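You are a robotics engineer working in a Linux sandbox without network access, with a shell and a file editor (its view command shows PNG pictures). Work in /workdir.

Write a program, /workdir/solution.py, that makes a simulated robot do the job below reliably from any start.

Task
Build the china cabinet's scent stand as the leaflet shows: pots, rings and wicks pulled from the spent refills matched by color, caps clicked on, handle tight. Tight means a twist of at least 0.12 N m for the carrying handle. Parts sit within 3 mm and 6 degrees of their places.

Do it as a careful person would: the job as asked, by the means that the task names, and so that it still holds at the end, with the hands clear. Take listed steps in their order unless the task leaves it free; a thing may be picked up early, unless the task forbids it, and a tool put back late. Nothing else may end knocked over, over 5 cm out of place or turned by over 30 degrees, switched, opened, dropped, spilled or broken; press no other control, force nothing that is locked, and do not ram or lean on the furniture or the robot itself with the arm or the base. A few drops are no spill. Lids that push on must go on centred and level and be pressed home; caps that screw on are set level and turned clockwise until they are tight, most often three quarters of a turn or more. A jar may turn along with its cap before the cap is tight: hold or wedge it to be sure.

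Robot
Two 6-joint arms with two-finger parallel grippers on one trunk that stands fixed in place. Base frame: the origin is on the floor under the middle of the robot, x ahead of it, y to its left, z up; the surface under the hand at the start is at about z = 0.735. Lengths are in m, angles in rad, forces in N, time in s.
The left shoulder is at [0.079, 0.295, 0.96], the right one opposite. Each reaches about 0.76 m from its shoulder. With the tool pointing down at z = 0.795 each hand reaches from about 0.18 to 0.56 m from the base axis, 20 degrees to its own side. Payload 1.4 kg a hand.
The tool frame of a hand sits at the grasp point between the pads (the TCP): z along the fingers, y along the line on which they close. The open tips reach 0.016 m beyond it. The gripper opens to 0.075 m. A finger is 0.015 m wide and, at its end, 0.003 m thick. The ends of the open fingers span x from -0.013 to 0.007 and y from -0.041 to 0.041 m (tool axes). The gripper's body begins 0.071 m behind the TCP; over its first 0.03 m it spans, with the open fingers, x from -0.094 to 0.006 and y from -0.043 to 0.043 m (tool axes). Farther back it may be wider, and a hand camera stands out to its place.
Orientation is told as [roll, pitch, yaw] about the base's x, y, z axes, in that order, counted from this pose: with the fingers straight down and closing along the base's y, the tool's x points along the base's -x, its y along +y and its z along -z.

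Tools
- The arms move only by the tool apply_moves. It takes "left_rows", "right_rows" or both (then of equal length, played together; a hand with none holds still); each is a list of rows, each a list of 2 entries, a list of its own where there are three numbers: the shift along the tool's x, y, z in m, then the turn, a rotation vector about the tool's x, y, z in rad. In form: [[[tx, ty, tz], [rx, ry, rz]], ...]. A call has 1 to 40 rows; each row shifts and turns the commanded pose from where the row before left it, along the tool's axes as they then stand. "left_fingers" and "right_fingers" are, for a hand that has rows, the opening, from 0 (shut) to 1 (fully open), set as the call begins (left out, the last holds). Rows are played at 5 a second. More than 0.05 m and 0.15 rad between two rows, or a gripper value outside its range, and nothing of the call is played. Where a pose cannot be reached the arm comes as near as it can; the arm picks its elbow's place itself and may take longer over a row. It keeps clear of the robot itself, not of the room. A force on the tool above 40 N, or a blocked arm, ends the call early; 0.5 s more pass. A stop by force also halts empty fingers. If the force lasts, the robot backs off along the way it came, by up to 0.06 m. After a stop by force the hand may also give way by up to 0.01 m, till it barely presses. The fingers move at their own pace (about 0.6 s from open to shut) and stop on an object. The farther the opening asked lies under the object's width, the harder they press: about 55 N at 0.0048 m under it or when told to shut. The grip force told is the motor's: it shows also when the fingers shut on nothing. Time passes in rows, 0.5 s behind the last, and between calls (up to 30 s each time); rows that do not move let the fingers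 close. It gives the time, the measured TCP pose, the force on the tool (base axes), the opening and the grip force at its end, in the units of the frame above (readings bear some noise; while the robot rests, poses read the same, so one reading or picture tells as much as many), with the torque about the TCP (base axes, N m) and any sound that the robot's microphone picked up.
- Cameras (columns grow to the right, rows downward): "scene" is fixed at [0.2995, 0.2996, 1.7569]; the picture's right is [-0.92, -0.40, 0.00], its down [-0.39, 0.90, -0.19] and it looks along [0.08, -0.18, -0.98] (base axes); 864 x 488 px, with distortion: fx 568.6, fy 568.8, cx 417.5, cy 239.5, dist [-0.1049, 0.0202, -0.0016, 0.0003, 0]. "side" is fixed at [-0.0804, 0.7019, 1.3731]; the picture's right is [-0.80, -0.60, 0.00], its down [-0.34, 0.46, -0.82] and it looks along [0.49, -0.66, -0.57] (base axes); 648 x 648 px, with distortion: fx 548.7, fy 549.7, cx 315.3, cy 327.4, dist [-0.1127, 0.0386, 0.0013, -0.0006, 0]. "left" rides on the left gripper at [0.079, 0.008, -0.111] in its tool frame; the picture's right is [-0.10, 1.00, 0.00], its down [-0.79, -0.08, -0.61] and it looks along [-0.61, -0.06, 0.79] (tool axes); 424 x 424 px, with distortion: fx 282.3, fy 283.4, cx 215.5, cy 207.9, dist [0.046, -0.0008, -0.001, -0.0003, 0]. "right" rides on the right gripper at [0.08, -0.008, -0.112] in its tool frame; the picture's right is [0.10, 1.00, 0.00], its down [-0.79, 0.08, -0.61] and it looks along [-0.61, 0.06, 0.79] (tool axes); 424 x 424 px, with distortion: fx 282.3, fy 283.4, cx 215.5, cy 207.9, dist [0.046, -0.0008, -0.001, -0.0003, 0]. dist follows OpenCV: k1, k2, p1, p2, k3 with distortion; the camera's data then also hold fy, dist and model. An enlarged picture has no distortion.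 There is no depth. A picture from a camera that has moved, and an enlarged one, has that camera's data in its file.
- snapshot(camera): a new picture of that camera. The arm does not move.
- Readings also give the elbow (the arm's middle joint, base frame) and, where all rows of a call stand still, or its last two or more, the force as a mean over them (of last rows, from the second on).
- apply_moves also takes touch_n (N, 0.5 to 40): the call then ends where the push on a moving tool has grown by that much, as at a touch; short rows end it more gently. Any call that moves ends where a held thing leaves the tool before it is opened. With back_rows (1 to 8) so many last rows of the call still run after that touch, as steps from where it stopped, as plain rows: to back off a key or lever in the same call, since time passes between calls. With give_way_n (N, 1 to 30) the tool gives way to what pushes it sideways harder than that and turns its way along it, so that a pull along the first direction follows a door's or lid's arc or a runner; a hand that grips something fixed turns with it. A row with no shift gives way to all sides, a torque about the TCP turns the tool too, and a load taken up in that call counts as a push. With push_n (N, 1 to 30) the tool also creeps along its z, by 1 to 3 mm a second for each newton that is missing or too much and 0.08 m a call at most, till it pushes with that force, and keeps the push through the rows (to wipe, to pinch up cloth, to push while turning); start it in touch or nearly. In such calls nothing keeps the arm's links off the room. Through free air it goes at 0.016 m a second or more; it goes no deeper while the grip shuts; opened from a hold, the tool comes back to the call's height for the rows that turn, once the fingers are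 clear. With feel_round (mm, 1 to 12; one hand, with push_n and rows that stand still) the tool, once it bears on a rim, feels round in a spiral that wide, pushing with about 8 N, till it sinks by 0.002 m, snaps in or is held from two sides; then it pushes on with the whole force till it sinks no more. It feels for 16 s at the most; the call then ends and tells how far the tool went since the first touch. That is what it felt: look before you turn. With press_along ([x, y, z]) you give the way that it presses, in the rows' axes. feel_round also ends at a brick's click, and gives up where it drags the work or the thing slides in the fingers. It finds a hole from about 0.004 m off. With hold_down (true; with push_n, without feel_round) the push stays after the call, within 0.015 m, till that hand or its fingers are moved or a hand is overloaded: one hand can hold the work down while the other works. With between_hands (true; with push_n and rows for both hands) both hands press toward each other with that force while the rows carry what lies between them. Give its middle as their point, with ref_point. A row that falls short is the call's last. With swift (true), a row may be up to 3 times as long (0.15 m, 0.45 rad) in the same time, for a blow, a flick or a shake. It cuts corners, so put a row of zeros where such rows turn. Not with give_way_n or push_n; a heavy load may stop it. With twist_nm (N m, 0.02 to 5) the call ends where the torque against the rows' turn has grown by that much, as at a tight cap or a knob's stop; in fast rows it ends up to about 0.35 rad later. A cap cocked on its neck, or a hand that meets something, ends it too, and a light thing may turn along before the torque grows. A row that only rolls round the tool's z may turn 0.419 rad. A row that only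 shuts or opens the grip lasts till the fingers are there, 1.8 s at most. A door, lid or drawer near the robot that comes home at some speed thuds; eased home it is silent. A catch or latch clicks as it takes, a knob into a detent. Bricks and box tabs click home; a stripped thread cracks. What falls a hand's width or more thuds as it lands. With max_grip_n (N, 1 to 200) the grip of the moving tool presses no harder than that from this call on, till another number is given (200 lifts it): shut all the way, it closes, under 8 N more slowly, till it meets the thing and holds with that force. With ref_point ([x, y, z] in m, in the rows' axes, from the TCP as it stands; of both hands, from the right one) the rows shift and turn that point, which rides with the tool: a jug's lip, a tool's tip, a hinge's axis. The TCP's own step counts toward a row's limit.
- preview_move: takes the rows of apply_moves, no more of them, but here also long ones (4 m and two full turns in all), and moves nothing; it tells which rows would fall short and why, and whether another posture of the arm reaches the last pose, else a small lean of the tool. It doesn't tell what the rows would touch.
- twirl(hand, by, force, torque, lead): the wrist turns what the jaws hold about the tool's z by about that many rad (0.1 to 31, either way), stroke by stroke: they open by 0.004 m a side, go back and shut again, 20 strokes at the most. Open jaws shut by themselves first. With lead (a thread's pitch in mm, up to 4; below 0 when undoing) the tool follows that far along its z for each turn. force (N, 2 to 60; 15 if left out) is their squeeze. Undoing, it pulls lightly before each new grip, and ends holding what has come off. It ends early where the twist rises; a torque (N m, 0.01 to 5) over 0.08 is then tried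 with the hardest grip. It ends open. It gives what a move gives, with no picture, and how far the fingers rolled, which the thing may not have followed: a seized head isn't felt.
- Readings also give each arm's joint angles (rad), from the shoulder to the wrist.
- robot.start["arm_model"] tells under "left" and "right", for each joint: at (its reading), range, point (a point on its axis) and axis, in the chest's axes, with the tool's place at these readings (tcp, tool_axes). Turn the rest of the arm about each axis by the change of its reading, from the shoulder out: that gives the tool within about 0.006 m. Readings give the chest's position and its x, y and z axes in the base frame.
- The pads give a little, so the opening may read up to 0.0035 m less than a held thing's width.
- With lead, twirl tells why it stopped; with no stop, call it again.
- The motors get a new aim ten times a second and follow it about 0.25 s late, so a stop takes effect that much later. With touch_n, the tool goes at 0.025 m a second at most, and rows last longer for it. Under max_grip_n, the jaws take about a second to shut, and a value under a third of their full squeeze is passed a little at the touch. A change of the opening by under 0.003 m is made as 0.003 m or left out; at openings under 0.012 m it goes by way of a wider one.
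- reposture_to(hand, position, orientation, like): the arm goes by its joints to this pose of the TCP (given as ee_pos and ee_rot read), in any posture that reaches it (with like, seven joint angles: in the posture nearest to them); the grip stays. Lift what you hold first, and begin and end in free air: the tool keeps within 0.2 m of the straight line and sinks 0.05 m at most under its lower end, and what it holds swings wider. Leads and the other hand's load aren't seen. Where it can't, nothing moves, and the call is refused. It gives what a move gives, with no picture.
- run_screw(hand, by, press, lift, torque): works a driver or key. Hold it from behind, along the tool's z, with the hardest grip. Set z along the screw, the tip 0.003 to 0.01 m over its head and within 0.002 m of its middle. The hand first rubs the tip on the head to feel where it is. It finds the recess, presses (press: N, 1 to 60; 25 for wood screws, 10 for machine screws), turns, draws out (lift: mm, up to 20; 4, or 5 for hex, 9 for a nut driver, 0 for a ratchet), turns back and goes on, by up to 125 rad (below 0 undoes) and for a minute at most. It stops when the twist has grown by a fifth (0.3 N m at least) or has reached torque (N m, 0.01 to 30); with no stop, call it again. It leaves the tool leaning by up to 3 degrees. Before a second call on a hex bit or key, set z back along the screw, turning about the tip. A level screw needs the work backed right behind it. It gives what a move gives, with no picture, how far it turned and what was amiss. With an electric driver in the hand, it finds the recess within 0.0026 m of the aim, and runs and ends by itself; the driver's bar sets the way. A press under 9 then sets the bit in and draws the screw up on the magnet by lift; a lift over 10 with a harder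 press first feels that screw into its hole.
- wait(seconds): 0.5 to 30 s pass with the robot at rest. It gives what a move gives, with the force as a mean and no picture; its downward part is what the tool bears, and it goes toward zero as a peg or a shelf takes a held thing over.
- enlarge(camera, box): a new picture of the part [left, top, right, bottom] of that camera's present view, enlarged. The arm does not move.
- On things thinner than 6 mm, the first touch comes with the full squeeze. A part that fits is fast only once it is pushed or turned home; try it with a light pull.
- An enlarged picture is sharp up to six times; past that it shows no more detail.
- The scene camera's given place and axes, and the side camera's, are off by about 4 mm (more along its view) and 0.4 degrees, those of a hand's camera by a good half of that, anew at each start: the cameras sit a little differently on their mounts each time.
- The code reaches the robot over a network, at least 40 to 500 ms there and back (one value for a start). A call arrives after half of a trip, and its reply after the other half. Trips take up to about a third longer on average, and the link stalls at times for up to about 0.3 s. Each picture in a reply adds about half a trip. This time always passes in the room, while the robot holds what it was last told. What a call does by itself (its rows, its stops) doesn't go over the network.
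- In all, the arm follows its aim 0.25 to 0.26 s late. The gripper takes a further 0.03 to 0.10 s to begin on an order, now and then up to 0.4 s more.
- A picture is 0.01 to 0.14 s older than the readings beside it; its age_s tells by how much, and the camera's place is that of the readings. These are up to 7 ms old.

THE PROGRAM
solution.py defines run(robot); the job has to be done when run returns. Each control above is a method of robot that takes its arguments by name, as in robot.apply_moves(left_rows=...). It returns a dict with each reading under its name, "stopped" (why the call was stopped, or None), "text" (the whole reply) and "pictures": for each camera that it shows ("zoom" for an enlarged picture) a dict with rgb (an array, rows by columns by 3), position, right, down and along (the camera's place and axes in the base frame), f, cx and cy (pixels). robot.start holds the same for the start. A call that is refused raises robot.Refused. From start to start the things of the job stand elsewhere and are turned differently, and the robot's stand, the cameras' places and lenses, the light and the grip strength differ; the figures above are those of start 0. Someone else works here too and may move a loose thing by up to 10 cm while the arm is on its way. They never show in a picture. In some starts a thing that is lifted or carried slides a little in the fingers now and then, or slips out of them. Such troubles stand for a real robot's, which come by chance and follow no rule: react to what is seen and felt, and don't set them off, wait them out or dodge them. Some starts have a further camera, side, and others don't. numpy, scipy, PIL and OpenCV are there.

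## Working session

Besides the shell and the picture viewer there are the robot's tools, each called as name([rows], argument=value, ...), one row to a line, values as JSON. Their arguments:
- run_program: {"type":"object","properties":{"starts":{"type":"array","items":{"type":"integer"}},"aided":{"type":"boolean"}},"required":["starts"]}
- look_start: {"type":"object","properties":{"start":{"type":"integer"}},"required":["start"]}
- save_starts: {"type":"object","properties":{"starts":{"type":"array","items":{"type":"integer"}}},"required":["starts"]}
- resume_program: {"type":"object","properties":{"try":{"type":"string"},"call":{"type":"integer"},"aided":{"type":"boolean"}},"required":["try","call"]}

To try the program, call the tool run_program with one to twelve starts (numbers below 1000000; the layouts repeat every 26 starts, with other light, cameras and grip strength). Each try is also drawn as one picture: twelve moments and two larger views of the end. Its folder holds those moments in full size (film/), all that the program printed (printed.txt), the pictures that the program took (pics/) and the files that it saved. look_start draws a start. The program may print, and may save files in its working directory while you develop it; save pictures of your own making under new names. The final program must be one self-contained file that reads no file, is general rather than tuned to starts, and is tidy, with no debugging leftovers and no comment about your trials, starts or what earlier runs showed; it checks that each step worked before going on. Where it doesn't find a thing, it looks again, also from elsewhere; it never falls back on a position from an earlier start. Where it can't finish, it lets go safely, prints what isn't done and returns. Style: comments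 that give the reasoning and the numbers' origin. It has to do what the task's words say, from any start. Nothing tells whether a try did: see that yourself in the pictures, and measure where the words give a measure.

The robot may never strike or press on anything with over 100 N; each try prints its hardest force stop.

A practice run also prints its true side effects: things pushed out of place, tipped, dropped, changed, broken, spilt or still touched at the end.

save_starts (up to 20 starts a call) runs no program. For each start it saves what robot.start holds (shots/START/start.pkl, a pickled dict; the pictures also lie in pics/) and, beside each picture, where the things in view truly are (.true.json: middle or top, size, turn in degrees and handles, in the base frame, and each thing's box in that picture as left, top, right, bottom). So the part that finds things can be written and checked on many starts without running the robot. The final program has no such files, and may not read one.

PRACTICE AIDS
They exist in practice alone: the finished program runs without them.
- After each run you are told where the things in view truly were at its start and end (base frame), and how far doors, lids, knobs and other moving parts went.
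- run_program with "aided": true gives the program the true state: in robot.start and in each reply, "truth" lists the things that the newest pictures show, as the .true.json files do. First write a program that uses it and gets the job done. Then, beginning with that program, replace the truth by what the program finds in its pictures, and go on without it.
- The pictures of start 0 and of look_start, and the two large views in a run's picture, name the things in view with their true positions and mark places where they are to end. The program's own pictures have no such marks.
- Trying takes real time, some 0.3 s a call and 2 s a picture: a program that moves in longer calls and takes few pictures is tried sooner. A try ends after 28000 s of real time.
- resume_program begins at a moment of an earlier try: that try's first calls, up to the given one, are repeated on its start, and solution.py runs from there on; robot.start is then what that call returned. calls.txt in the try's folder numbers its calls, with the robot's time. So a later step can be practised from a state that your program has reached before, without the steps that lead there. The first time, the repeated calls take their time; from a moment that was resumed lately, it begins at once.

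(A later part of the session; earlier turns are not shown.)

run_program(starts=[113,111,112,114,116,119,120,122,123,124,128,129], aided=true)

```text
start 113: the program ran to its end; ended at 1537 s after 827 calls; force stops 0; side effects: none; picture: runs/031_start113/film.png
truly, at the start (base frame, m): yellow scent pot middle [0.419, -0.113, 0.773], turned -37.0 degrees; yellow wick middle [0.415, 0.282, 0.788], turned -99.0 degrees; purple scent pot middle [0.427, 0.177, 0.773], turned -93.0 degrees; purple wick middle [0.415, -0.188, 0.788], turned -93.0 degrees; red scent pot middle [0.485, -0.098, 0.773], turned -90.0 degrees; red wick middle [0.49, 0.377, 0.788], turned -87.0 degrees; green scent pot middle [0.509, 0.204, 0.773], turned -136.0 degrees; green wick middle [0.49, -0.283, 0.788], turned -81.0 degrees; pierced cap middle [0.718, 0.242, 0.751], turned 35.0 degrees; pierced cap middle [0.727, -0.058, 0.751], turned -149.0 degrees; pierced cap middle [0.634, 0.291, 0.759], turned 170.0 degrees; pierced cap middle [0.642, -0.149, 0.759], turned -154.0 degrees; carrying handle middle [0.615, 0.047, 0.808], turned 0.0 degrees; lilac refill bottle middle [0.415, -0.188, 0.773], turned -93.0 degrees; pine refill bottle middle [0.49, -0.283, 0.773], turned -81.0 degrees; lemon refill bottle middle [0.415, 0.282, 0.773], turned -99.0 degrees
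truly, at the end (base frame, m): yellow scent pot middle [0.524, 0.089, 0.789], turned -38.0 degrees; yellow wick middle [0.524, 0.089, 0.807], turned -131.0 degrees; purple scent pot middle [0.524, 0.004, 0.789], turned -105.0 degrees; purple wick middle [0.523, 0.004, 0.807], turned -90.0 degrees; red scent pot middle [0.437, 0.09, 0.789], turned -66.0 degrees; red wick middle [0.439, 0.09, 0.807], turned -139.0 degrees; green scent pot middle [0.438, 0.004, 0.789], turned -160.0 degrees; green wick middle [0.438, 0.004, 0.807], turned -36.0 degrees; pierced cap middle [0.437, 0.09, 0.832], turned -139.0 degrees; pierced cap middle [0.438, 0.004, 0.832], turned -144.0 degrees; pierced cap middle [0.524, 0.089, 0.832], turned 54.0 degrees; pierced cap middle [0.524, 0.004, 0.832], turned -48.0 degrees; carrying handle middle [0.48, 0.047, 0.827], turned 52.0 degrees; lemon refill bottle middle [0.416, 0.282, 0.773], turned -106.0 degrees; cherry refill bottle middle [0.493, 0.379, 0.773], turned -90.0 degrees; lilac refill bottle middle [0.413, -0.189, 0.773], turned -96.0 degrees
[ 827 t 1534 r 2513 c 241] The scent stand is built.

start 111: the program ran to its end; ended at 1411 s after 923 calls; force stops 0; side effects: none; picture: runs/031_start111/film.png
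truly, at the start (base frame, m): yellow scent pot middle [0.315, -0.011, 0.773], turned 31.0 degrees; yellow wick middle [0.365, 0.382, 0.788], turned -99.0 degrees; purple scent pot middle [0.33, 0.305, 0.773], turned -142.0 degrees; purple wick middle [0.365, -0.088, 0.788], turned -93.0 degrees; red scent pot middle [0.493, 0.027, 0.773], turned 48.0 degrees; red wick middle [0.44, 0.477, 0.788], turned -87.0 degrees; green scent pot middle [0.461, 0.294, 0.773], turned -13.0 degrees; green wick middle [0.44, -0.183, 0.788], turned -81.0 degrees; pierced cap middle [0.605, 0.332, 0.759], turned 93.0 degrees; pierced cap middle [0.553, 0.099, 0.759], turned 170.0 degrees; pierced cap middle [0.516, 0.349, 0.759], turned 180.0 degrees; pierced cap middle [0.651, -0.002, 0.751], turned 61.0 degrees; carrying handle middle [0.565, 0.147, 0.808], turned 0.0 degrees; marble scent stand middle [0.43, 0.147, 0.758], turned -90.0 degrees; lemon refill bottle middle [0.365, 0.382, 0.773], turned -99.0 degrees; grey baize board middle [0.45, 0.147, 0.745], turned -90.0 degrees
truly, at the end (base frame, m): yellow scent pot middle [0.474, 0.19, 0.789], turned 67.0 degrees; yellow wick middle [0.475, 0.19, 0.807], turned -122.0 degrees; purple scent pot middle [0.473, 0.104, 0.789], turned -178.0 degrees; purple wick middle [0.473, 0.105, 0.807], turned -68.0 degrees; red scent pot middle [0.388, 0.19, 0.789], turned 160.0 degrees; red wick middle [0.387, 0.19, 0.807], turned -122.0 degrees; green scent pot middle [0.388, 0.104, 0.789], turned -39.0 degrees; green wick middle [0.388, 0.104, 0.807], turned -38.0 degrees; pierced cap middle [0.388, 0.19, 0.832], turned 174.0 degrees; pierced cap middle [0.473, 0.104, 0.832], turned 54.0 degrees; pierced cap middle [0.474, 0.19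, 0.832], turned 66.0 degrees; pierced cap middle [0.388, 0.104, 0.832], turned -156.0 degrees; carrying handle middle [0.43, 0.147, 0.827], turned 80.0 degrees; lemon refill bottle middle [0.367, 0.381, 0.773], turned -98.0 degrees; cherry refill bottle middle [0.444, 0.476, 0.773], turned -87.0 degrees; pine refill bottle middle [0.445, -0.18, 0.773], turned -82.0 degrees
[ 113 t  162 r  270 c  37] Setback: the left arm stopped: stopped in row 7 (left hand): the held thing left the tool; the commanded pose is now the measured one.
[ 133 t  196 r  336 c  50] Setback: the right arm stopped: stopped in row 4 (right hand): the held thing left the tool; the commanded pose is now the measured one.
[ 923 t 1410 r 2607 c 302] The scent stand is built.

start 112: the program ran to its end; ended at 1353 s after 758 calls; force stops 0; side effects: none; picture: runs/031_start112/film.png
truly, at the start (base frame, m): yellow scent pot middle [0.328, -0.089, 0.773], turned -45.0 degrees; yellow wick middle [0.365, 0.282, 0.788], turned -99.0 degrees; purple scent pot middle [0.35, 0.192, 0.773], turned -90.0 degrees; purple wick middle [0.365, -0.188, 0.788], turned -93.0 degrees; red scent pot middle [0.435, -0.098, 0.773], turned -90.0 degrees; red wick middle [0.44, 0.377, 0.788], turned -87.0 degrees; green scent pot middle [0.451, 0.227, 0.773], turned 115.0 degrees; green wick middle [0.44, -0.283, 0.788], turned -81.0 degrees; pierced cap middle [0.597, 0.194, 0.759], turned -6.0 degrees; pierced cap middle [0.492, -0.067, 0.759], turned 7.0 degrees; pierced cap middle [0.6, 0.292, 0.759], turned -30.0 degrees; pierced cap middle [0.565, -0.213, 0.759], turned -39.0 degrees; carrying handle middle [0.565, 0.047, 0.808], turned 0.0 degrees; lilac refill bottle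 middle [0.365, -0.188, 0.773], turned -93.0 degrees; lemon refill bottle middle [0.365, 0.282, 0.773], turned -99.0 degrees; marble scent stand middle [0.43, 0.047, 0.758], turned -90.0 degrees
truly, at the end (base frame, m): yellow scent pot middle [0.474, 0.089, 0.789], turned -10.0 degrees; yellow wick middle [0.473, 0.089, 0.807], turned -169.0 degrees; purple scent pot middle [0.474, 0.004, 0.789], turned -103.0 degrees; purple wick middle [0.475, 0.005, 0.807], turned -80.0 degrees; red scent pot middle [0.388, 0.09, 0.789], turned -46.0 degrees; red wick middle [0.389, 0.089, 0.807], turned -123.0 degrees; green scent pot middle [0.388, 0.004, 0.789], turned 85.0 degrees; green wick middle [0.388, 0.003, 0.807], turned -23.0 degrees; pierced cap middle [0.388, 0.004, 0.832], turned 168.0 degrees; pierced cap middle [0.474, 0.089, 0.832], turned 162.0 degrees; pierced cap middle [0.388, 0.09, 0.832], turned 180.0 degrees; pierced cap middle [0.474, 0.004, 0.832], turned -107.0 degrees; carrying handle middle [0.43, 0.047, 0.827], turned 66.0 degrees; lemon refill bottle middle [0.365, 0.284, 0.773], turned -104.0 degrees; cherry refill bottle middle [0.441, 0.377, 0.773], turned -89.0 degrees; pine refill bottle middle [0.442, -0.283, 0.773], turned -71.0 degrees
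[ 758 t 1352 r 2441 c 249] The scent stand is built.

start 114: the program ran to its end; ended at 1364 s after 871 calls; force stops 0; side effects: none; picture: runs/031_start114/film.png
truly, at the start (base frame, m): yellow scent pot middle [0.312, 0.01, 0.773], turned 127.0 degrees; yellow wick middle [0.365, 0.382, 0.788], turned -99.0 degrees; purple scent pot middle [0.318, 0.276, 0.773], turned 119.0 degrees; purple wick middle [0.365, -0.088, 0.788], turned -93.0 degrees; red scent pot middle [0.464, 0.019, 0.773], turned -58.0 degrees; red wick middle [0.44, 0.477, 0.788], turned -87.0 degrees; green scent pot middle [0.464, 0.272, 0.773], turned 92.0 degrees; green wick middle [0.44, -0.183, 0.788], turned -81.0 degrees; pierced cap middle [0.578, 0.287, 0.759], turned -93.0 degrees; pierced cap middle [0.63, 0.061, 0.751], turned 18.0 degrees; pierced cap middle [0.643, 0.362, 0.751], turned 7.0 degrees; pierced cap middle [0.504, -0.068, 0.759], turned 28.0 degrees; carrying handle middle [0.565, 0.147, 0.808], turned 0.0 degrees; lemon refill bottle middle [0.365, 0.382, 0.773], turned -99.0 degrees; marble scent stand middle [0.43, 0.147, 0.758], turned -90.0 degrees; grey baize board middle [0.45, 0.147, 0.745], turned -90.0 degrees
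truly, at the end (base frame, m): yellow scent pot middle [0.473, 0.191, 0.789], turned 162.0 degrees; yellow wick middle [0.473, 0.191, 0.807], turned -120.0 degrees; purple scent pot middle [0.472, 0.104, 0.789], turned 58.0 degrees; purple wick middle [0.472, 0.104, 0.807], turned -70.0 degrees; red scent pot middle [0.388, 0.19, 0.789], turned -34.0 degrees; red wick middle [0.388, 0.19, 0.807], turned -125.0 degrees; green scent pot middle [0.388, 0.104, 0.789], turned 55.0 degrees; green wick middle [0.388, 0.104, 0.807], turned -41.0 degrees; pierced cap middle [0.472, 0.104, 0.832], turned -168.0 degrees; pierced cap middle [0.388, 0.104, 0.832], turned -67.0 degrees; pierced cap middle [0.388, 0.19, 0.832], turned 155.0 degrees; pierced cap middle [0.473, 0.191, 0.832], turned -90.0 degrees; carrying handle middle [0.43, 0.147, 0.827], turned 78.0 degrees; lemon refill bottle middle [0.367, 0.382, 0.773], turned -98.0 degrees; cherry refill bottle middle [0.443, 0.477, 0.773], turned -87.0 degrees; pine refill bottle middle [0.444, -0.183, 0.773], turned -83.0 degrees
[ 522 t  780 r 1358 c 138] Setback: the cap is not where it was.
[ 538 t  811 r 1423 c 152] Setback: the cap is not where it was.
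[ 871 t 1363 r 2447 c 254] The scent stand is built.

start 116: the program ran to its end; ended at 1495 s after 753 calls; force stops 0; side effects: none; picture: runs/031_start116/film.png
truly, at the start (base frame, m): yellow scent pot middle [0.251, -0.098, 0.773], turned 152.0 degrees; yellow wick middle [0.315, 0.232, 0.788], turned -99.0 degrees; purple scent pot middle [0.303, 0.117, 0.773], turned -8.0 degrees; purple wick middle [0.315, -0.238, 0.788], turned -93.0 degrees; red scent pot middle [0.42, -0.146, 0.773], turned 129.0 degrees; red wick middle [0.39, 0.327, 0.788], turned -87.0 degrees; green scent pot middle [0.403, 0.137, 0.773], turned 51.0 degrees; green wick middle [0.39, -0.333, 0.788], turned -81.0 degrees; pierced cap middle [0.538, 0.138, 0.759], turned -2.0 degrees; pierced cap middle [0.593, -0.079, 0.751], turned 12.0 degrees; pierced cap middle [0.465, 0.162, 0.759], turned -99.0 degrees; pierced cap middle [0.515, -0.239, 0.759], turned 138.0 degrees; carrying handle middle [0.515, -0.003, 0.808], turned 0.0 degrees; lilac refill bottle middle [0.315, -0.238, 0.773], turned -93.0 degrees; cherry refill bottle middle [0.39, 0.327, 0.773], turned -87.0 degrees; pine refill bottle middle [0.39, -0.333, 0.773], turned -81.0 degrees
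truly, at the end (base frame, m): yellow scent pot middle [0.424, 0.036, 0.789], turned 174.0 degrees; yellow wick middle [0.423, 0.035, 0.807], turned -122.0 degrees; purple scent pot middle [0.42, -0.05, 0.789], turned -35.0 degrees; purple wick middle [0.42, -0.051, 0.807], turned -76.0 degrees; red scent pot middle [0.338, 0.04, 0.789], turned 151.0 degrees; red wick middle [0.338, 0.04, 0.807], turned -153.0 degrees; green scent pot middle [0.334, -0.046, 0.789], turned 25.0 degrees; green wick middle [0.335, -0.047, 0.807], turned -22.0 degrees; pierced cap middle [0.338, 0.04, 0.832], turned 177.0 degrees; pierced cap middle [0.334, -0.046, 0.832], turned -170.0 degrees; pierced cap middle [0.424, 0.036, 0.832], turned 172.0 degrees; pierced cap middle [0.42, -0.05, 0.832], turned -50.0 degrees; carrying handle middle [0.379, -0.004, 0.827], turned 78.0 degrees; pine refill bottle middle [0.391, -0.334, 0.773], turned -81.0 degrees; cherry refill bottle middle [0.39, 0.327, 0.773], turned -90.0 degrees; lilac refill bottle middle [0.315, -0.239, 0.773], turned -97.0 degrees
[ 104 t  199 r  311 c  40] Setback: the red pot is not where it was.
[ 753 t 1492 r 2512 c 237] The scent stand is built.

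start 119: the program ran to its end; ended at 1477 s after 884 calls; force stops 0; side effects: none; picture: runs/031_start119/film.png
truly, at the start (base frame, m): yellow scent pot middle [0.365, 0.003, 0.773], turned 174.0 degrees; yellow wick middle [0.415, 0.282, 0.788], turned -99.0 degrees; purple scent pot middle [0.364, 0.189, 0.773], turned -45.0 degrees; purple wick middle [0.415, -0.188, 0.788], turned -93.0 degrees; red scent pot middle [0.477, -0.086, 0.773], turned 52.0 degrees; red wick middle [0.49, 0.377, 0.788], turned -87.0 degrees; green scent pot middle [0.517, 0.178, 0.773], turned 46.0 degrees; green wick middle [0.49, -0.283, 0.788], turned -81.0 degrees; pierced cap middle [0.626, 0.199, 0.759], turned 63.0 degrees; pierced cap middle [0.637, -0.081, 0.759], turned 19.0 degrees; pierced cap middle [0.641, 0.258, 0.759], turned 97.0 degrees; pierced cap middle [0.559, -0.236, 0.759], turned -142.0 degrees; carrying handle middle [0.615, 0.047, 0.808], turned 0.0 degrees; lilac refill bottle middle [0.415, -0.188, 0.773], turned -93.0 degrees; lemon refill bottle middle [0.415, 0.282, 0.773], turned -99.0 degrees; marble scent stand middle [0.48, 0.047, 0.758], turned -90.0 degrees
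truly, at the end (base frame, m): yellow scent pot middle [0.524, 0.089, 0.789], turned -176.0 degrees; yellow wick middle [0.523, 0.089, 0.807], turned -130.0 degrees; purple scent pot middle [0.523, 0.003, 0.789], turned -70.0 degrees; purple wick middle [0.524, 0.003, 0.807], turned -71.0 degrees; red scent pot middle [0.438, 0.092, 0.789], turned 76.0 degrees; red wick middle [0.437, 0.092, 0.807], turned -130.0 degrees; green scent pot middle [0.437, 0.005, 0.789], turned 21.0 degrees; green wick middle [0.436, 0.005, 0.807], turned -36.0 degrees; pierced cap middle [0.523, 0.003, 0.832], turned 137.0 degrees; pierced cap middle [0.437, 0.005, 0.832], turned 28.0 degrees; pierced cap middle [0.438, 0.092, 0.832], turned 41.0 degrees; pierced cap middle [0.524, 0.089, 0.832], turned 71.0 degrees; carrying handle middle [0.48, 0.048, 0.827], turned 59.0 degrees; lemon refill bottle middle [0.414, 0.283, 0.773], turned -101.0 degrees; cherry refill bottle middle [0.493, 0.379, 0.773], turned -89.0 degrees; lilac refill bottle middle [0.416, -0.189, 0.773], turned -96.0 degrees
[ 430 t  659 r 1148 c 114] Setback: the cap is not where it was.
[ 444 t  686 r 1191 c 126] Setback: the cap is not where it was.
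[ 458 t  713 r 1227 c 138] Setback: the cap is not where it was.
[ 884 t 1476 r 2646 c 311] The scent stand is built.

start 120: the program ran to its end; ended at 1346 s after 793 calls; force stops 0; side effects: none; picture: runs/031_start120/film.png
truly, at the start (base frame, m): yellow scent pot middle [0.304, 0.061, 0.773], turned 162.0 degrees; yellow wick middle [0.365, 0.382, 0.788], turned -99.0 degrees; purple scent pot middle [0.368, 0.323, 0.773], turned 87.0 degrees; purple wick middle [0.365, -0.088, 0.788], turned -93.0 degrees; red scent pot middle [0.456, -0.011, 0.773], turned -81.0 degrees; red wick middle [0.44, 0.477, 0.788], turned -87.0 degrees; green scent pot middle [0.441, 0.28, 0.773], turned -157.0 degrees; green wick middle [0.44, -0.183, 0.788], turned -81.0 degrees; pierced cap middle [0.586, 0.3, 0.759], turned -91.0 degrees; pierced cap middle [0.59, 0.084, 0.759], turned -152.0 degrees; pierced cap middle [0.514, 0.363, 0.759], turned -175.0 degrees; pierced cap middle [0.496, -0.073, 0.759], turned 125.0 degrees; carrying handle middle [0.565, 0.147, 0.808], turned 0.0 degrees; lilac refill bottle middle [0.365, -0.088, 0.773], turned -93.0 degrees; lemon refill bottle middle [0.365, 0.382, 0.773], turned -99.0 degrees; pine refill bottle middle [0.44, -0.183, 0.773], turned -81.0 degrees
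truly, at the end (base frame, m): yellow scent pot middle [0.473, 0.189, 0.789], turned -163.0 degrees; yellow wick middle [0.474, 0.188, 0.807], turned -126.0 degrees; purple scent pot middle [0.471, 0.103, 0.789], turned 112.0 degrees; purple wick middle [0.47, 0.104, 0.807], turned -51.0 degrees; red scent pot middle [0.388, 0.19, 0.789], turned -70.0 degrees; red wick middle [0.388, 0.19, 0.807], turned -126.0 degrees; green scent pot middle [0.385, 0.105, 0.789], turned 167.0 degrees; green wick middle [0.386, 0.106, 0.807], turned -52.0 degrees; pierced cap middle [0.388, 0.19, 0.832], turned -67.0 degrees; pierced cap middle [0.385, 0.105, 0.832], turned 71.0 degrees; pierced cap middle [0.473, 0.189, 0.832], turned 95.0 degrees; pierced cap middle [0.471, 0.103, 0.832], turned 59.0 degrees; carrying handle middle [0.429, 0.146, 0.827], turned 78.0 degrees; lemon refill bottle middle [0.365, 0.382, 0.773], turned -98.0 degrees; cherry refill bottle middle [0.441, 0.475, 0.773], turned -88.0 degrees; pine refill bottle middle [0.442, -0.18, 0.773], turned -84.0 degrees
[ 793 t 1345 r 2367 c 242] The scent stand is built.

start 122: the program ran to its end; ended at 1443 s after 812 calls; force stops 0; side effects: none; picture: runs/031_start122/film.png
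truly, at the start (base frame, m): yellow scent pot middle [0.327, -0.125, 0.773], turned -134.0 degrees; yellow wick middle [0.365, 0.232, 0.788], turned -99.0 degrees; purple scent pot middle [0.35, 0.142, 0.773], turned -90.0 degrees; purple wick middle [0.365, -0.238, 0.788], turned -93.0 degrees; red scent pot middle [0.483, -0.146, 0.773], turned -124.0 degrees; red wick middle [0.44, 0.327, 0.788], turned -87.0 degrees; green scent pot middle [0.471, 0.14, 0.773], turned 9.0 degrees; green wick middle [0.44, -0.333, 0.788], turned -81.0 degrees; pierced cap middle [0.533, 0.142, 0.759], turned 157.0 degrees; pierced cap middle [0.658, 0.007, 0.751], turned -120.0 degrees; pierced cap middle [0.694, 0.155, 0.751], turned 168.0 degrees; pierced cap middle [0.571, -0.213, 0.759], turned 85.0 degrees; carrying handle middle [0.565, -0.003, 0.808], turned 0.0 degrees; lilac refill bottle middle [0.365, -0.238, 0.773], turned -93.0 degrees; lemon refill bottle middle [0.365, 0.232, 0.773], turned -99.0 degrees; pine refill bottle middle [0.44, -0.333, 0.773], turned -81.0 degrees
truly, at the end (base frame, m): yellow scent pot middle [0.474, 0.037, 0.789], turned -111.0 degrees; yellow wick middle [0.474, 0.037, 0.807], turned -124.0 degrees; purple scent pot middle [0.47, -0.048, 0.789], turned -116.0 degrees; purple wick middle [0.469, -0.049, 0.807], turned -75.0 degrees; red scent pot middle [0.387, 0.039, 0.789], turned -102.0 degrees; red wick middle [0.387, 0.039, 0.807], turned -123.0 degrees; green scent pot middle [0.385, -0.046, 0.789], turned -17.0 degrees; pierced cap middle [0.474, 0.037, 0.832], turned 148.0 degrees; pierced cap middle [0.385, -0.046, 0.832], turned 178.0 degrees; pierced cap middle [0.387, 0.039, 0.832], turned -37.0 degrees; pierced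 cap middle [0.47, -0.048, 0.832], turned 70.0 degrees; carrying handle middle [0.429, -0.004, 0.827], turned 65.0 degrees; lilac refill bottle middle [0.367, -0.238, 0.773], turned -96.0 degrees; lemon refill bottle middle [0.367, 0.232, 0.773], turned -99.0 degrees; pine refill bottle middle [0.442, -0.334, 0.773], turned -72.0 degrees; cherry refill bottle middle [0.441, 0.327, 0.773], turned -86.0 degrees
[  36 t   85 r  137 c  18] Setback: the yellow pot is not where it was.
[ 812 t 1441 r 2469 c 231] The scent stand is built.

start 123: the program ran to its end; ended at 660 s after 331 calls; force stops 0; side effects: spent lilac tipped; picture: runs/031_start123/film.png
truly, at the start (base frame, m): yellow scent pot middle [0.366, -0.032, 0.773], turned -173.0 degrees; yellow wick middle [0.415, 0.332, 0.788], turned -99.0 degrees; purple scent pot middle [0.367, 0.255, 0.773], turned -48.0 degrees; purple wick middle [0.415, -0.138, 0.788], turned -93.0 degrees; red scent pot middle [0.471, -0.063, 0.773], turned 5.0 degrees; red wick middle [0.49, 0.427, 0.788], turned -87.0 degrees; green scent pot middle [0.546, 0.217, 0.773], turned 106.0 degrees; green wick middle [0.49, -0.233, 0.788], turned -81.0 degrees; pierced cap middle [0.725, 0.188, 0.751], turned 116.0 degrees; pierced cap middle [0.614, -0.068, 0.759], turned -145.0 degrees; pierced cap middle [0.567, 0.283, 0.759], turned 158.0 degrees; pierced cap middle [0.629, -0.171, 0.759], turned -41.0 degrees; carrying handle middle [0.615, 0.097, 0.808], turned 0.0 degrees; lilac refill bottle middle [0.415, -0.138, 0.773], turned -93.0 degrees; lemon refill bottle middle [0.415, 0.332, 0.773], turned -99.0 degrees; marble scent stand middle [0.48, 0.097, 0.758], turned -90.0 degrees
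truly, at the end (base frame, m): yellow scent pot middle [0.523, 0.14, 0.789], turned -149.0 degrees; yellow wick middle [0.524, 0.14, 0.807], turned -140.0 degrees; purple scent pot middle [0.523, 0.053, 0.789], turned -60.0 degrees; purple wick middle [0.405, -0.182, 0.746], turned -164.0 degrees; red scent pot middle [0.437, 0.141, 0.789], turned 28.0 degrees; red wick middle [0.49, 0.427, 0.788], turned -87.0 degrees; green scent pot middle [0.437, 0.054, 0.789], turned 82.0 degrees; green wick middle [0.49, -0.233, 0.788], turned -81.0 degrees; pierced cap middle [0.725, 0.188, 0.751], turned 116.0 degrees; pierced cap middle [0.611, -0.064, 0.759], turned 126.0 degrees; pierced cap middle [0.568, 0.284, 0.759], turned 75.0 degrees; pierced cap middle [0.628, -0.171, 0.759], turned -125.0 degrees; carrying handle middle [0.615, 0.097, 0.808], turned 0.0 degrees; lemon refill bottle middle [0.417, 0.334, 0.773], turned -101.0 degrees; cherry refill bottle middle [0.49, 0.427, 0.773], turned -87.0 degrees; pine refill bottle middle [0.49, -0.233, 0.773], turned -81.0 degrees
[ 239 t  423 r  647 c  69] Setback: the fingers shut to 5.7 mm on the purple refill.
[ 262 t  472 r  729 c  78] Setback: the fingers shut to 5.5 mm on the purple refill.
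[ 331 t  660 r  925 c 105] Not done: purple wick, red wick, green wick, yellow cap, purple cap, red cap, green cap, handle

start 124: the program ran to its end; ended at 1472 s after 838 calls; force stops 0; side effects: none; picture: runs/031_start124/film.png
truly, at the start (base frame, m): yellow scent pot middle [0.348, -0.092, 0.773], turned -108.0 degrees; yellow wick middle [0.415, 0.282, 0.788], turned -99.0 degrees; purple scent pot middle [0.4, 0.192, 0.773], turned -90.0 degrees; purple wick middle [0.415, -0.188, 0.788], turned -93.0 degrees; red scent pot middle [0.468, -0.113, 0.773], turned -87.0 degrees; red wick middle [0.49, 0.377, 0.788], turned -87.0 degrees; green scent pot middle [0.478, 0.239, 0.773], turned 2.0 degrees; green wick middle [0.49, -0.283, 0.788], turned -81.0 degrees; pierced cap middle [0.589, 0.202, 0.759], turned -32.0 degrees; pierced cap middle [0.638, -0.043, 0.759], turned -139.0 degrees; pierced cap middle [0.608, 0.28, 0.759], turned 153.0 degrees; pierced cap middle [0.641, -0.175, 0.759], turned -152.0 degrees; carrying handle middle [0.615, 0.047, 0.808], turned 0.0 degrees; lemon refill bottle middle [0.415, 0.282, 0.773], turned -99.0 degrees; cherry refill bottle middle [0.49, 0.377, 0.773], turned -87.0 degrees; pine refill bottle middle [0.49, -0.283, 0.773], turned -81.0 degrees
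truly, at the end (base frame, m): yellow scent pot middle [0.524, 0.09, 0.789], turned -83.0 degrees; yellow wick middle [0.524, 0.09, 0.807], turned -140.0 degrees; purple scent pot middle [0.524, 0.003, 0.789], turned -113.0 degrees; purple wick middle [0.524, 0.004, 0.807], turned -89.0 degrees; red scent pot middle [0.437, 0.089, 0.789], turned -63.0 degrees; red wick middle [0.436, 0.09, 0.807], turned -125.0 degrees; green scent pot middle [0.438, 0.003, 0.789], turned -22.0 degrees; green wick middle [0.437, 0.003, 0.807], turned -38.0 degrees; pierced cap middle [0.524, 0.09, 0.832], turned 138.0 degrees; pierced cap middle [0.438, 0.003, 0.832], turned 162.0 degrees; pierced cap middle [0.524, 0.003, 0.832], turned 42.0 degrees; pierced cap middle [0.437, 0.089, 0.832], turned -84.0 degrees; carrying handle middle [0.48, 0.047, 0.827], turned 60.0 degrees; lemon refill bottle middle [0.414, 0.282, 0.773], turned -102.0 degrees; cherry refill bottle middle [0.488, 0.378, 0.773], turned -89.0 degrees; pine refill bottle middle [0.492, -0.284, 0.773], turned -78.0 degrees
[ 838 t 1470 r 2524 c 242] The scent stand is built.

start 128: the program ran to its end; ended at 1358 s after 797 calls; force stops 0; side effects: none; picture: runs/031_start128/film.png
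truly, at the start (base frame, m): yellow scent pot middle [0.348, 0.065, 0.773], turned 106.0 degrees; yellow wick middle [0.415, 0.382, 0.788], turned -99.0 degrees; purple scent pot middle [0.402, 0.313, 0.773], turned 167.0 degrees; purple wick middle [0.415, -0.088, 0.788], turned -93.0 degrees; red scent pot middle [0.485, 0.002, 0.773], turned -90.0 degrees; red wick middle [0.49, 0.477, 0.788], turned -87.0 degrees; green scent pot middle [0.517, 0.267, 0.773], turned 158.0 degrees; green wick middle [0.49, -0.183, 0.788], turned -81.0 degrees; pierced cap middle [0.611, 0.299, 0.759], turned 119.0 degrees; pierced cap middle [0.641, 0.058, 0.759], turned 56.0 degrees; pierced cap middle [0.732, 0.441, 0.751], turned -131.0 degrees; pierced cap middle [0.588, -0.131, 0.759], turned -137.0 degrees; carrying handle middle [0.615, 0.147, 0.808], turned 0.0 degrees; lilac refill bottle middle [0.415, -0.088, 0.773], turned -93.0 degrees; pine refill bottle middle [0.49, -0.183, 0.773], turned -81.0 degrees; lemon refill bottle middle [0.415, 0.382, 0.773], turned -99.0 degrees
truly, at the end (base frame, m): yellow scent pot middle [0.526, 0.189, 0.789], turned 128.0 degrees; yellow wick middle [0.526, 0.189, 0.807], turned -134.0 degrees; purple scent pot middle [0.521, 0.104, 0.789], turned 129.0 degrees; purple wick middle [0.52, 0.104, 0.807], turned -66.0 degrees; red scent pot middle [0.44, 0.192, 0.789], turned -68.0 degrees; red wick middle [0.439, 0.193, 0.807], turned -115.0 degrees; green scent pot middle [0.436, 0.107, 0.789], turned 132.0 degrees; green wick middle [0.436, 0.108, 0.807], turned -62.0 degrees; pierced cap middle [0.526, 0.189, 0.832], turned 160.0 degrees; pierced cap middle [0.44, 0.192, 0.832], turned 52.0 degrees; pierced cap middle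 [0.436, 0.107, 0.832], turned -93.0 degrees; pierced cap middle [0.521, 0.104, 0.832], turned 154.0 degrees; carrying handle middle [0.48, 0.148, 0.827], turned 71.0 degrees; lemon refill bottle middle [0.415, 0.382, 0.773], turned -99.0 degrees; cherry refill bottle middle [0.491, 0.477, 0.773], turned -87.0 degrees
[ 602 t  964 r 1697 c 192] Setback: the cap is not where it was.
[ 769 t 1320 r 2344 c 259] Setback: the fingers miss the handle.
[ 797 t 1357 r 2408 c 265] The scent stand is built.

start 129: the program ran to its end; ended at 1326 s after 866 calls; force stops 0; side effects: none; picture: runs/031_start129/film.png
truly, at the start (base frame, m): yellow scent pot middle [0.424, -0.076, 0.773], turned -98.0 degrees; yellow wick middle [0.415, 0.282, 0.788], turned -99.0 degrees; purple scent pot middle [0.353, 0.193, 0.773], turned 176.0 degrees; purple wick middle [0.415, -0.188, 0.788], turned -93.0 degrees; red scent pot middle [0.527, -0.1, 0.773], turned -168.0 degrees; red wick middle [0.49, 0.377, 0.788], turned -87.0 degrees; green scent pot middle [0.485, 0.192, 0.773], turned -90.0 degrees; green wick middle [0.49, -0.283, 0.788], turned -81.0 degrees; pierced cap middle [0.549, 0.181, 0.759], turned 132.0 degrees; pierced cap middle [0.603, -0.043, 0.759], turned 166.0 degrees; pierced cap middle [0.633, 0.275, 0.759], turned -48.0 degrees; pierced cap middle [0.565, -0.225, 0.759], turned -15.0 degrees; carrying handle middle [0.615, 0.047, 0.808], turned 0.0 degrees; lemon refill bottle middle [0.415, 0.282, 0.773], turned -99.0 degrees; cherry refill bottle middle [0.49, 0.377, 0.773], turned -87.0 degrees; pine refill bottle middle [0.49, -0.283, 0.773], turned -81.0 degrees
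truly, at the end (base frame, m): yellow scent pot middle [0.524, 0.089, 0.789], turned -85.0 degrees; yellow wick middle [0.523, 0.09, 0.807], turned -137.0 degrees; purple scent pot middle [0.524, 0.004, 0.789], turned 151.0 degrees; purple wick middle [0.524, 0.003, 0.807], turned -72.0 degrees; red scent pot middle [0.438, 0.091, 0.789], turned -145.0 degrees; red wick middle [0.439, 0.09, 0.807], turned -136.0 degrees; green scent pot middle [0.438, 0.005, 0.789], turned -114.0 degrees; green wick middle [0.437, 0.004, 0.807], turned -37.0 degrees; pierced cap middle [0.524, 0.089, 0.832], turned 54.0 degrees; pierced cap middle [0.438, 0.005, 0.832], turned -120.0 degrees; pierced cap middle [0.438, 0.091, 0.832], turned 114.0 degrees; pierced cap middle [0.524, 0.004, 0.832], turned -126.0 degrees; carrying handle middle [0.48, 0.047, 0.827], turned 48.0 degrees; lemon refill bottle middle [0.417, 0.282, 0.773], turned -101.0 degrees; cherry refill bottle middle [0.493, 0.378, 0.773], turned -90.0 degrees; pine refill bottle middle [0.489, -0.283, 0.773], turned -71.0 degrees
[ 565 t  836 r 1491 c 164] Setback: the cap is not where it was.
[ 866 t 1325 r 2419 c 251] The scent stand is built.
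```

```bash
cd /workdir && ls runs | tail -30 && cat runs/031_start123/printed.txt && wc -l src/*.py
```

```text
026_start74
027_start100
027_start80
027_start83
027_start91
028_start104
028_start105
028_start107
028_start108
028_start110
028_start115
028_start117
028_start126
029_start0
030_start18
030_start19
030_start35
030_start9
031_start111
031_start112
031_start113
031_start114
031_start116
031_start119
031_start120
031_start122
031_start123
031_start124
031_start128
031_start129
[ 239 t  423 r  647 c  69] Setback: the fingers shut to 5.7 mm on the purple refill.
[ 262 t  472 r  729 c  78] Setback: the fingers shut to 5.5 mm on the purple refill.
[ 331 t  660 r  925 c 105] Not done: purple wick, red wick, green wick, yellow cap, purple cap, red cap, green cap, handle
   421 src/a_base.py
   216 src/b_models.py
   188 src/c_room.py
   235 src/d_arm.py
   280 src/e_sight.py
   214 src/f_plan.py
   612 src/g_job.py
  2166 total
```

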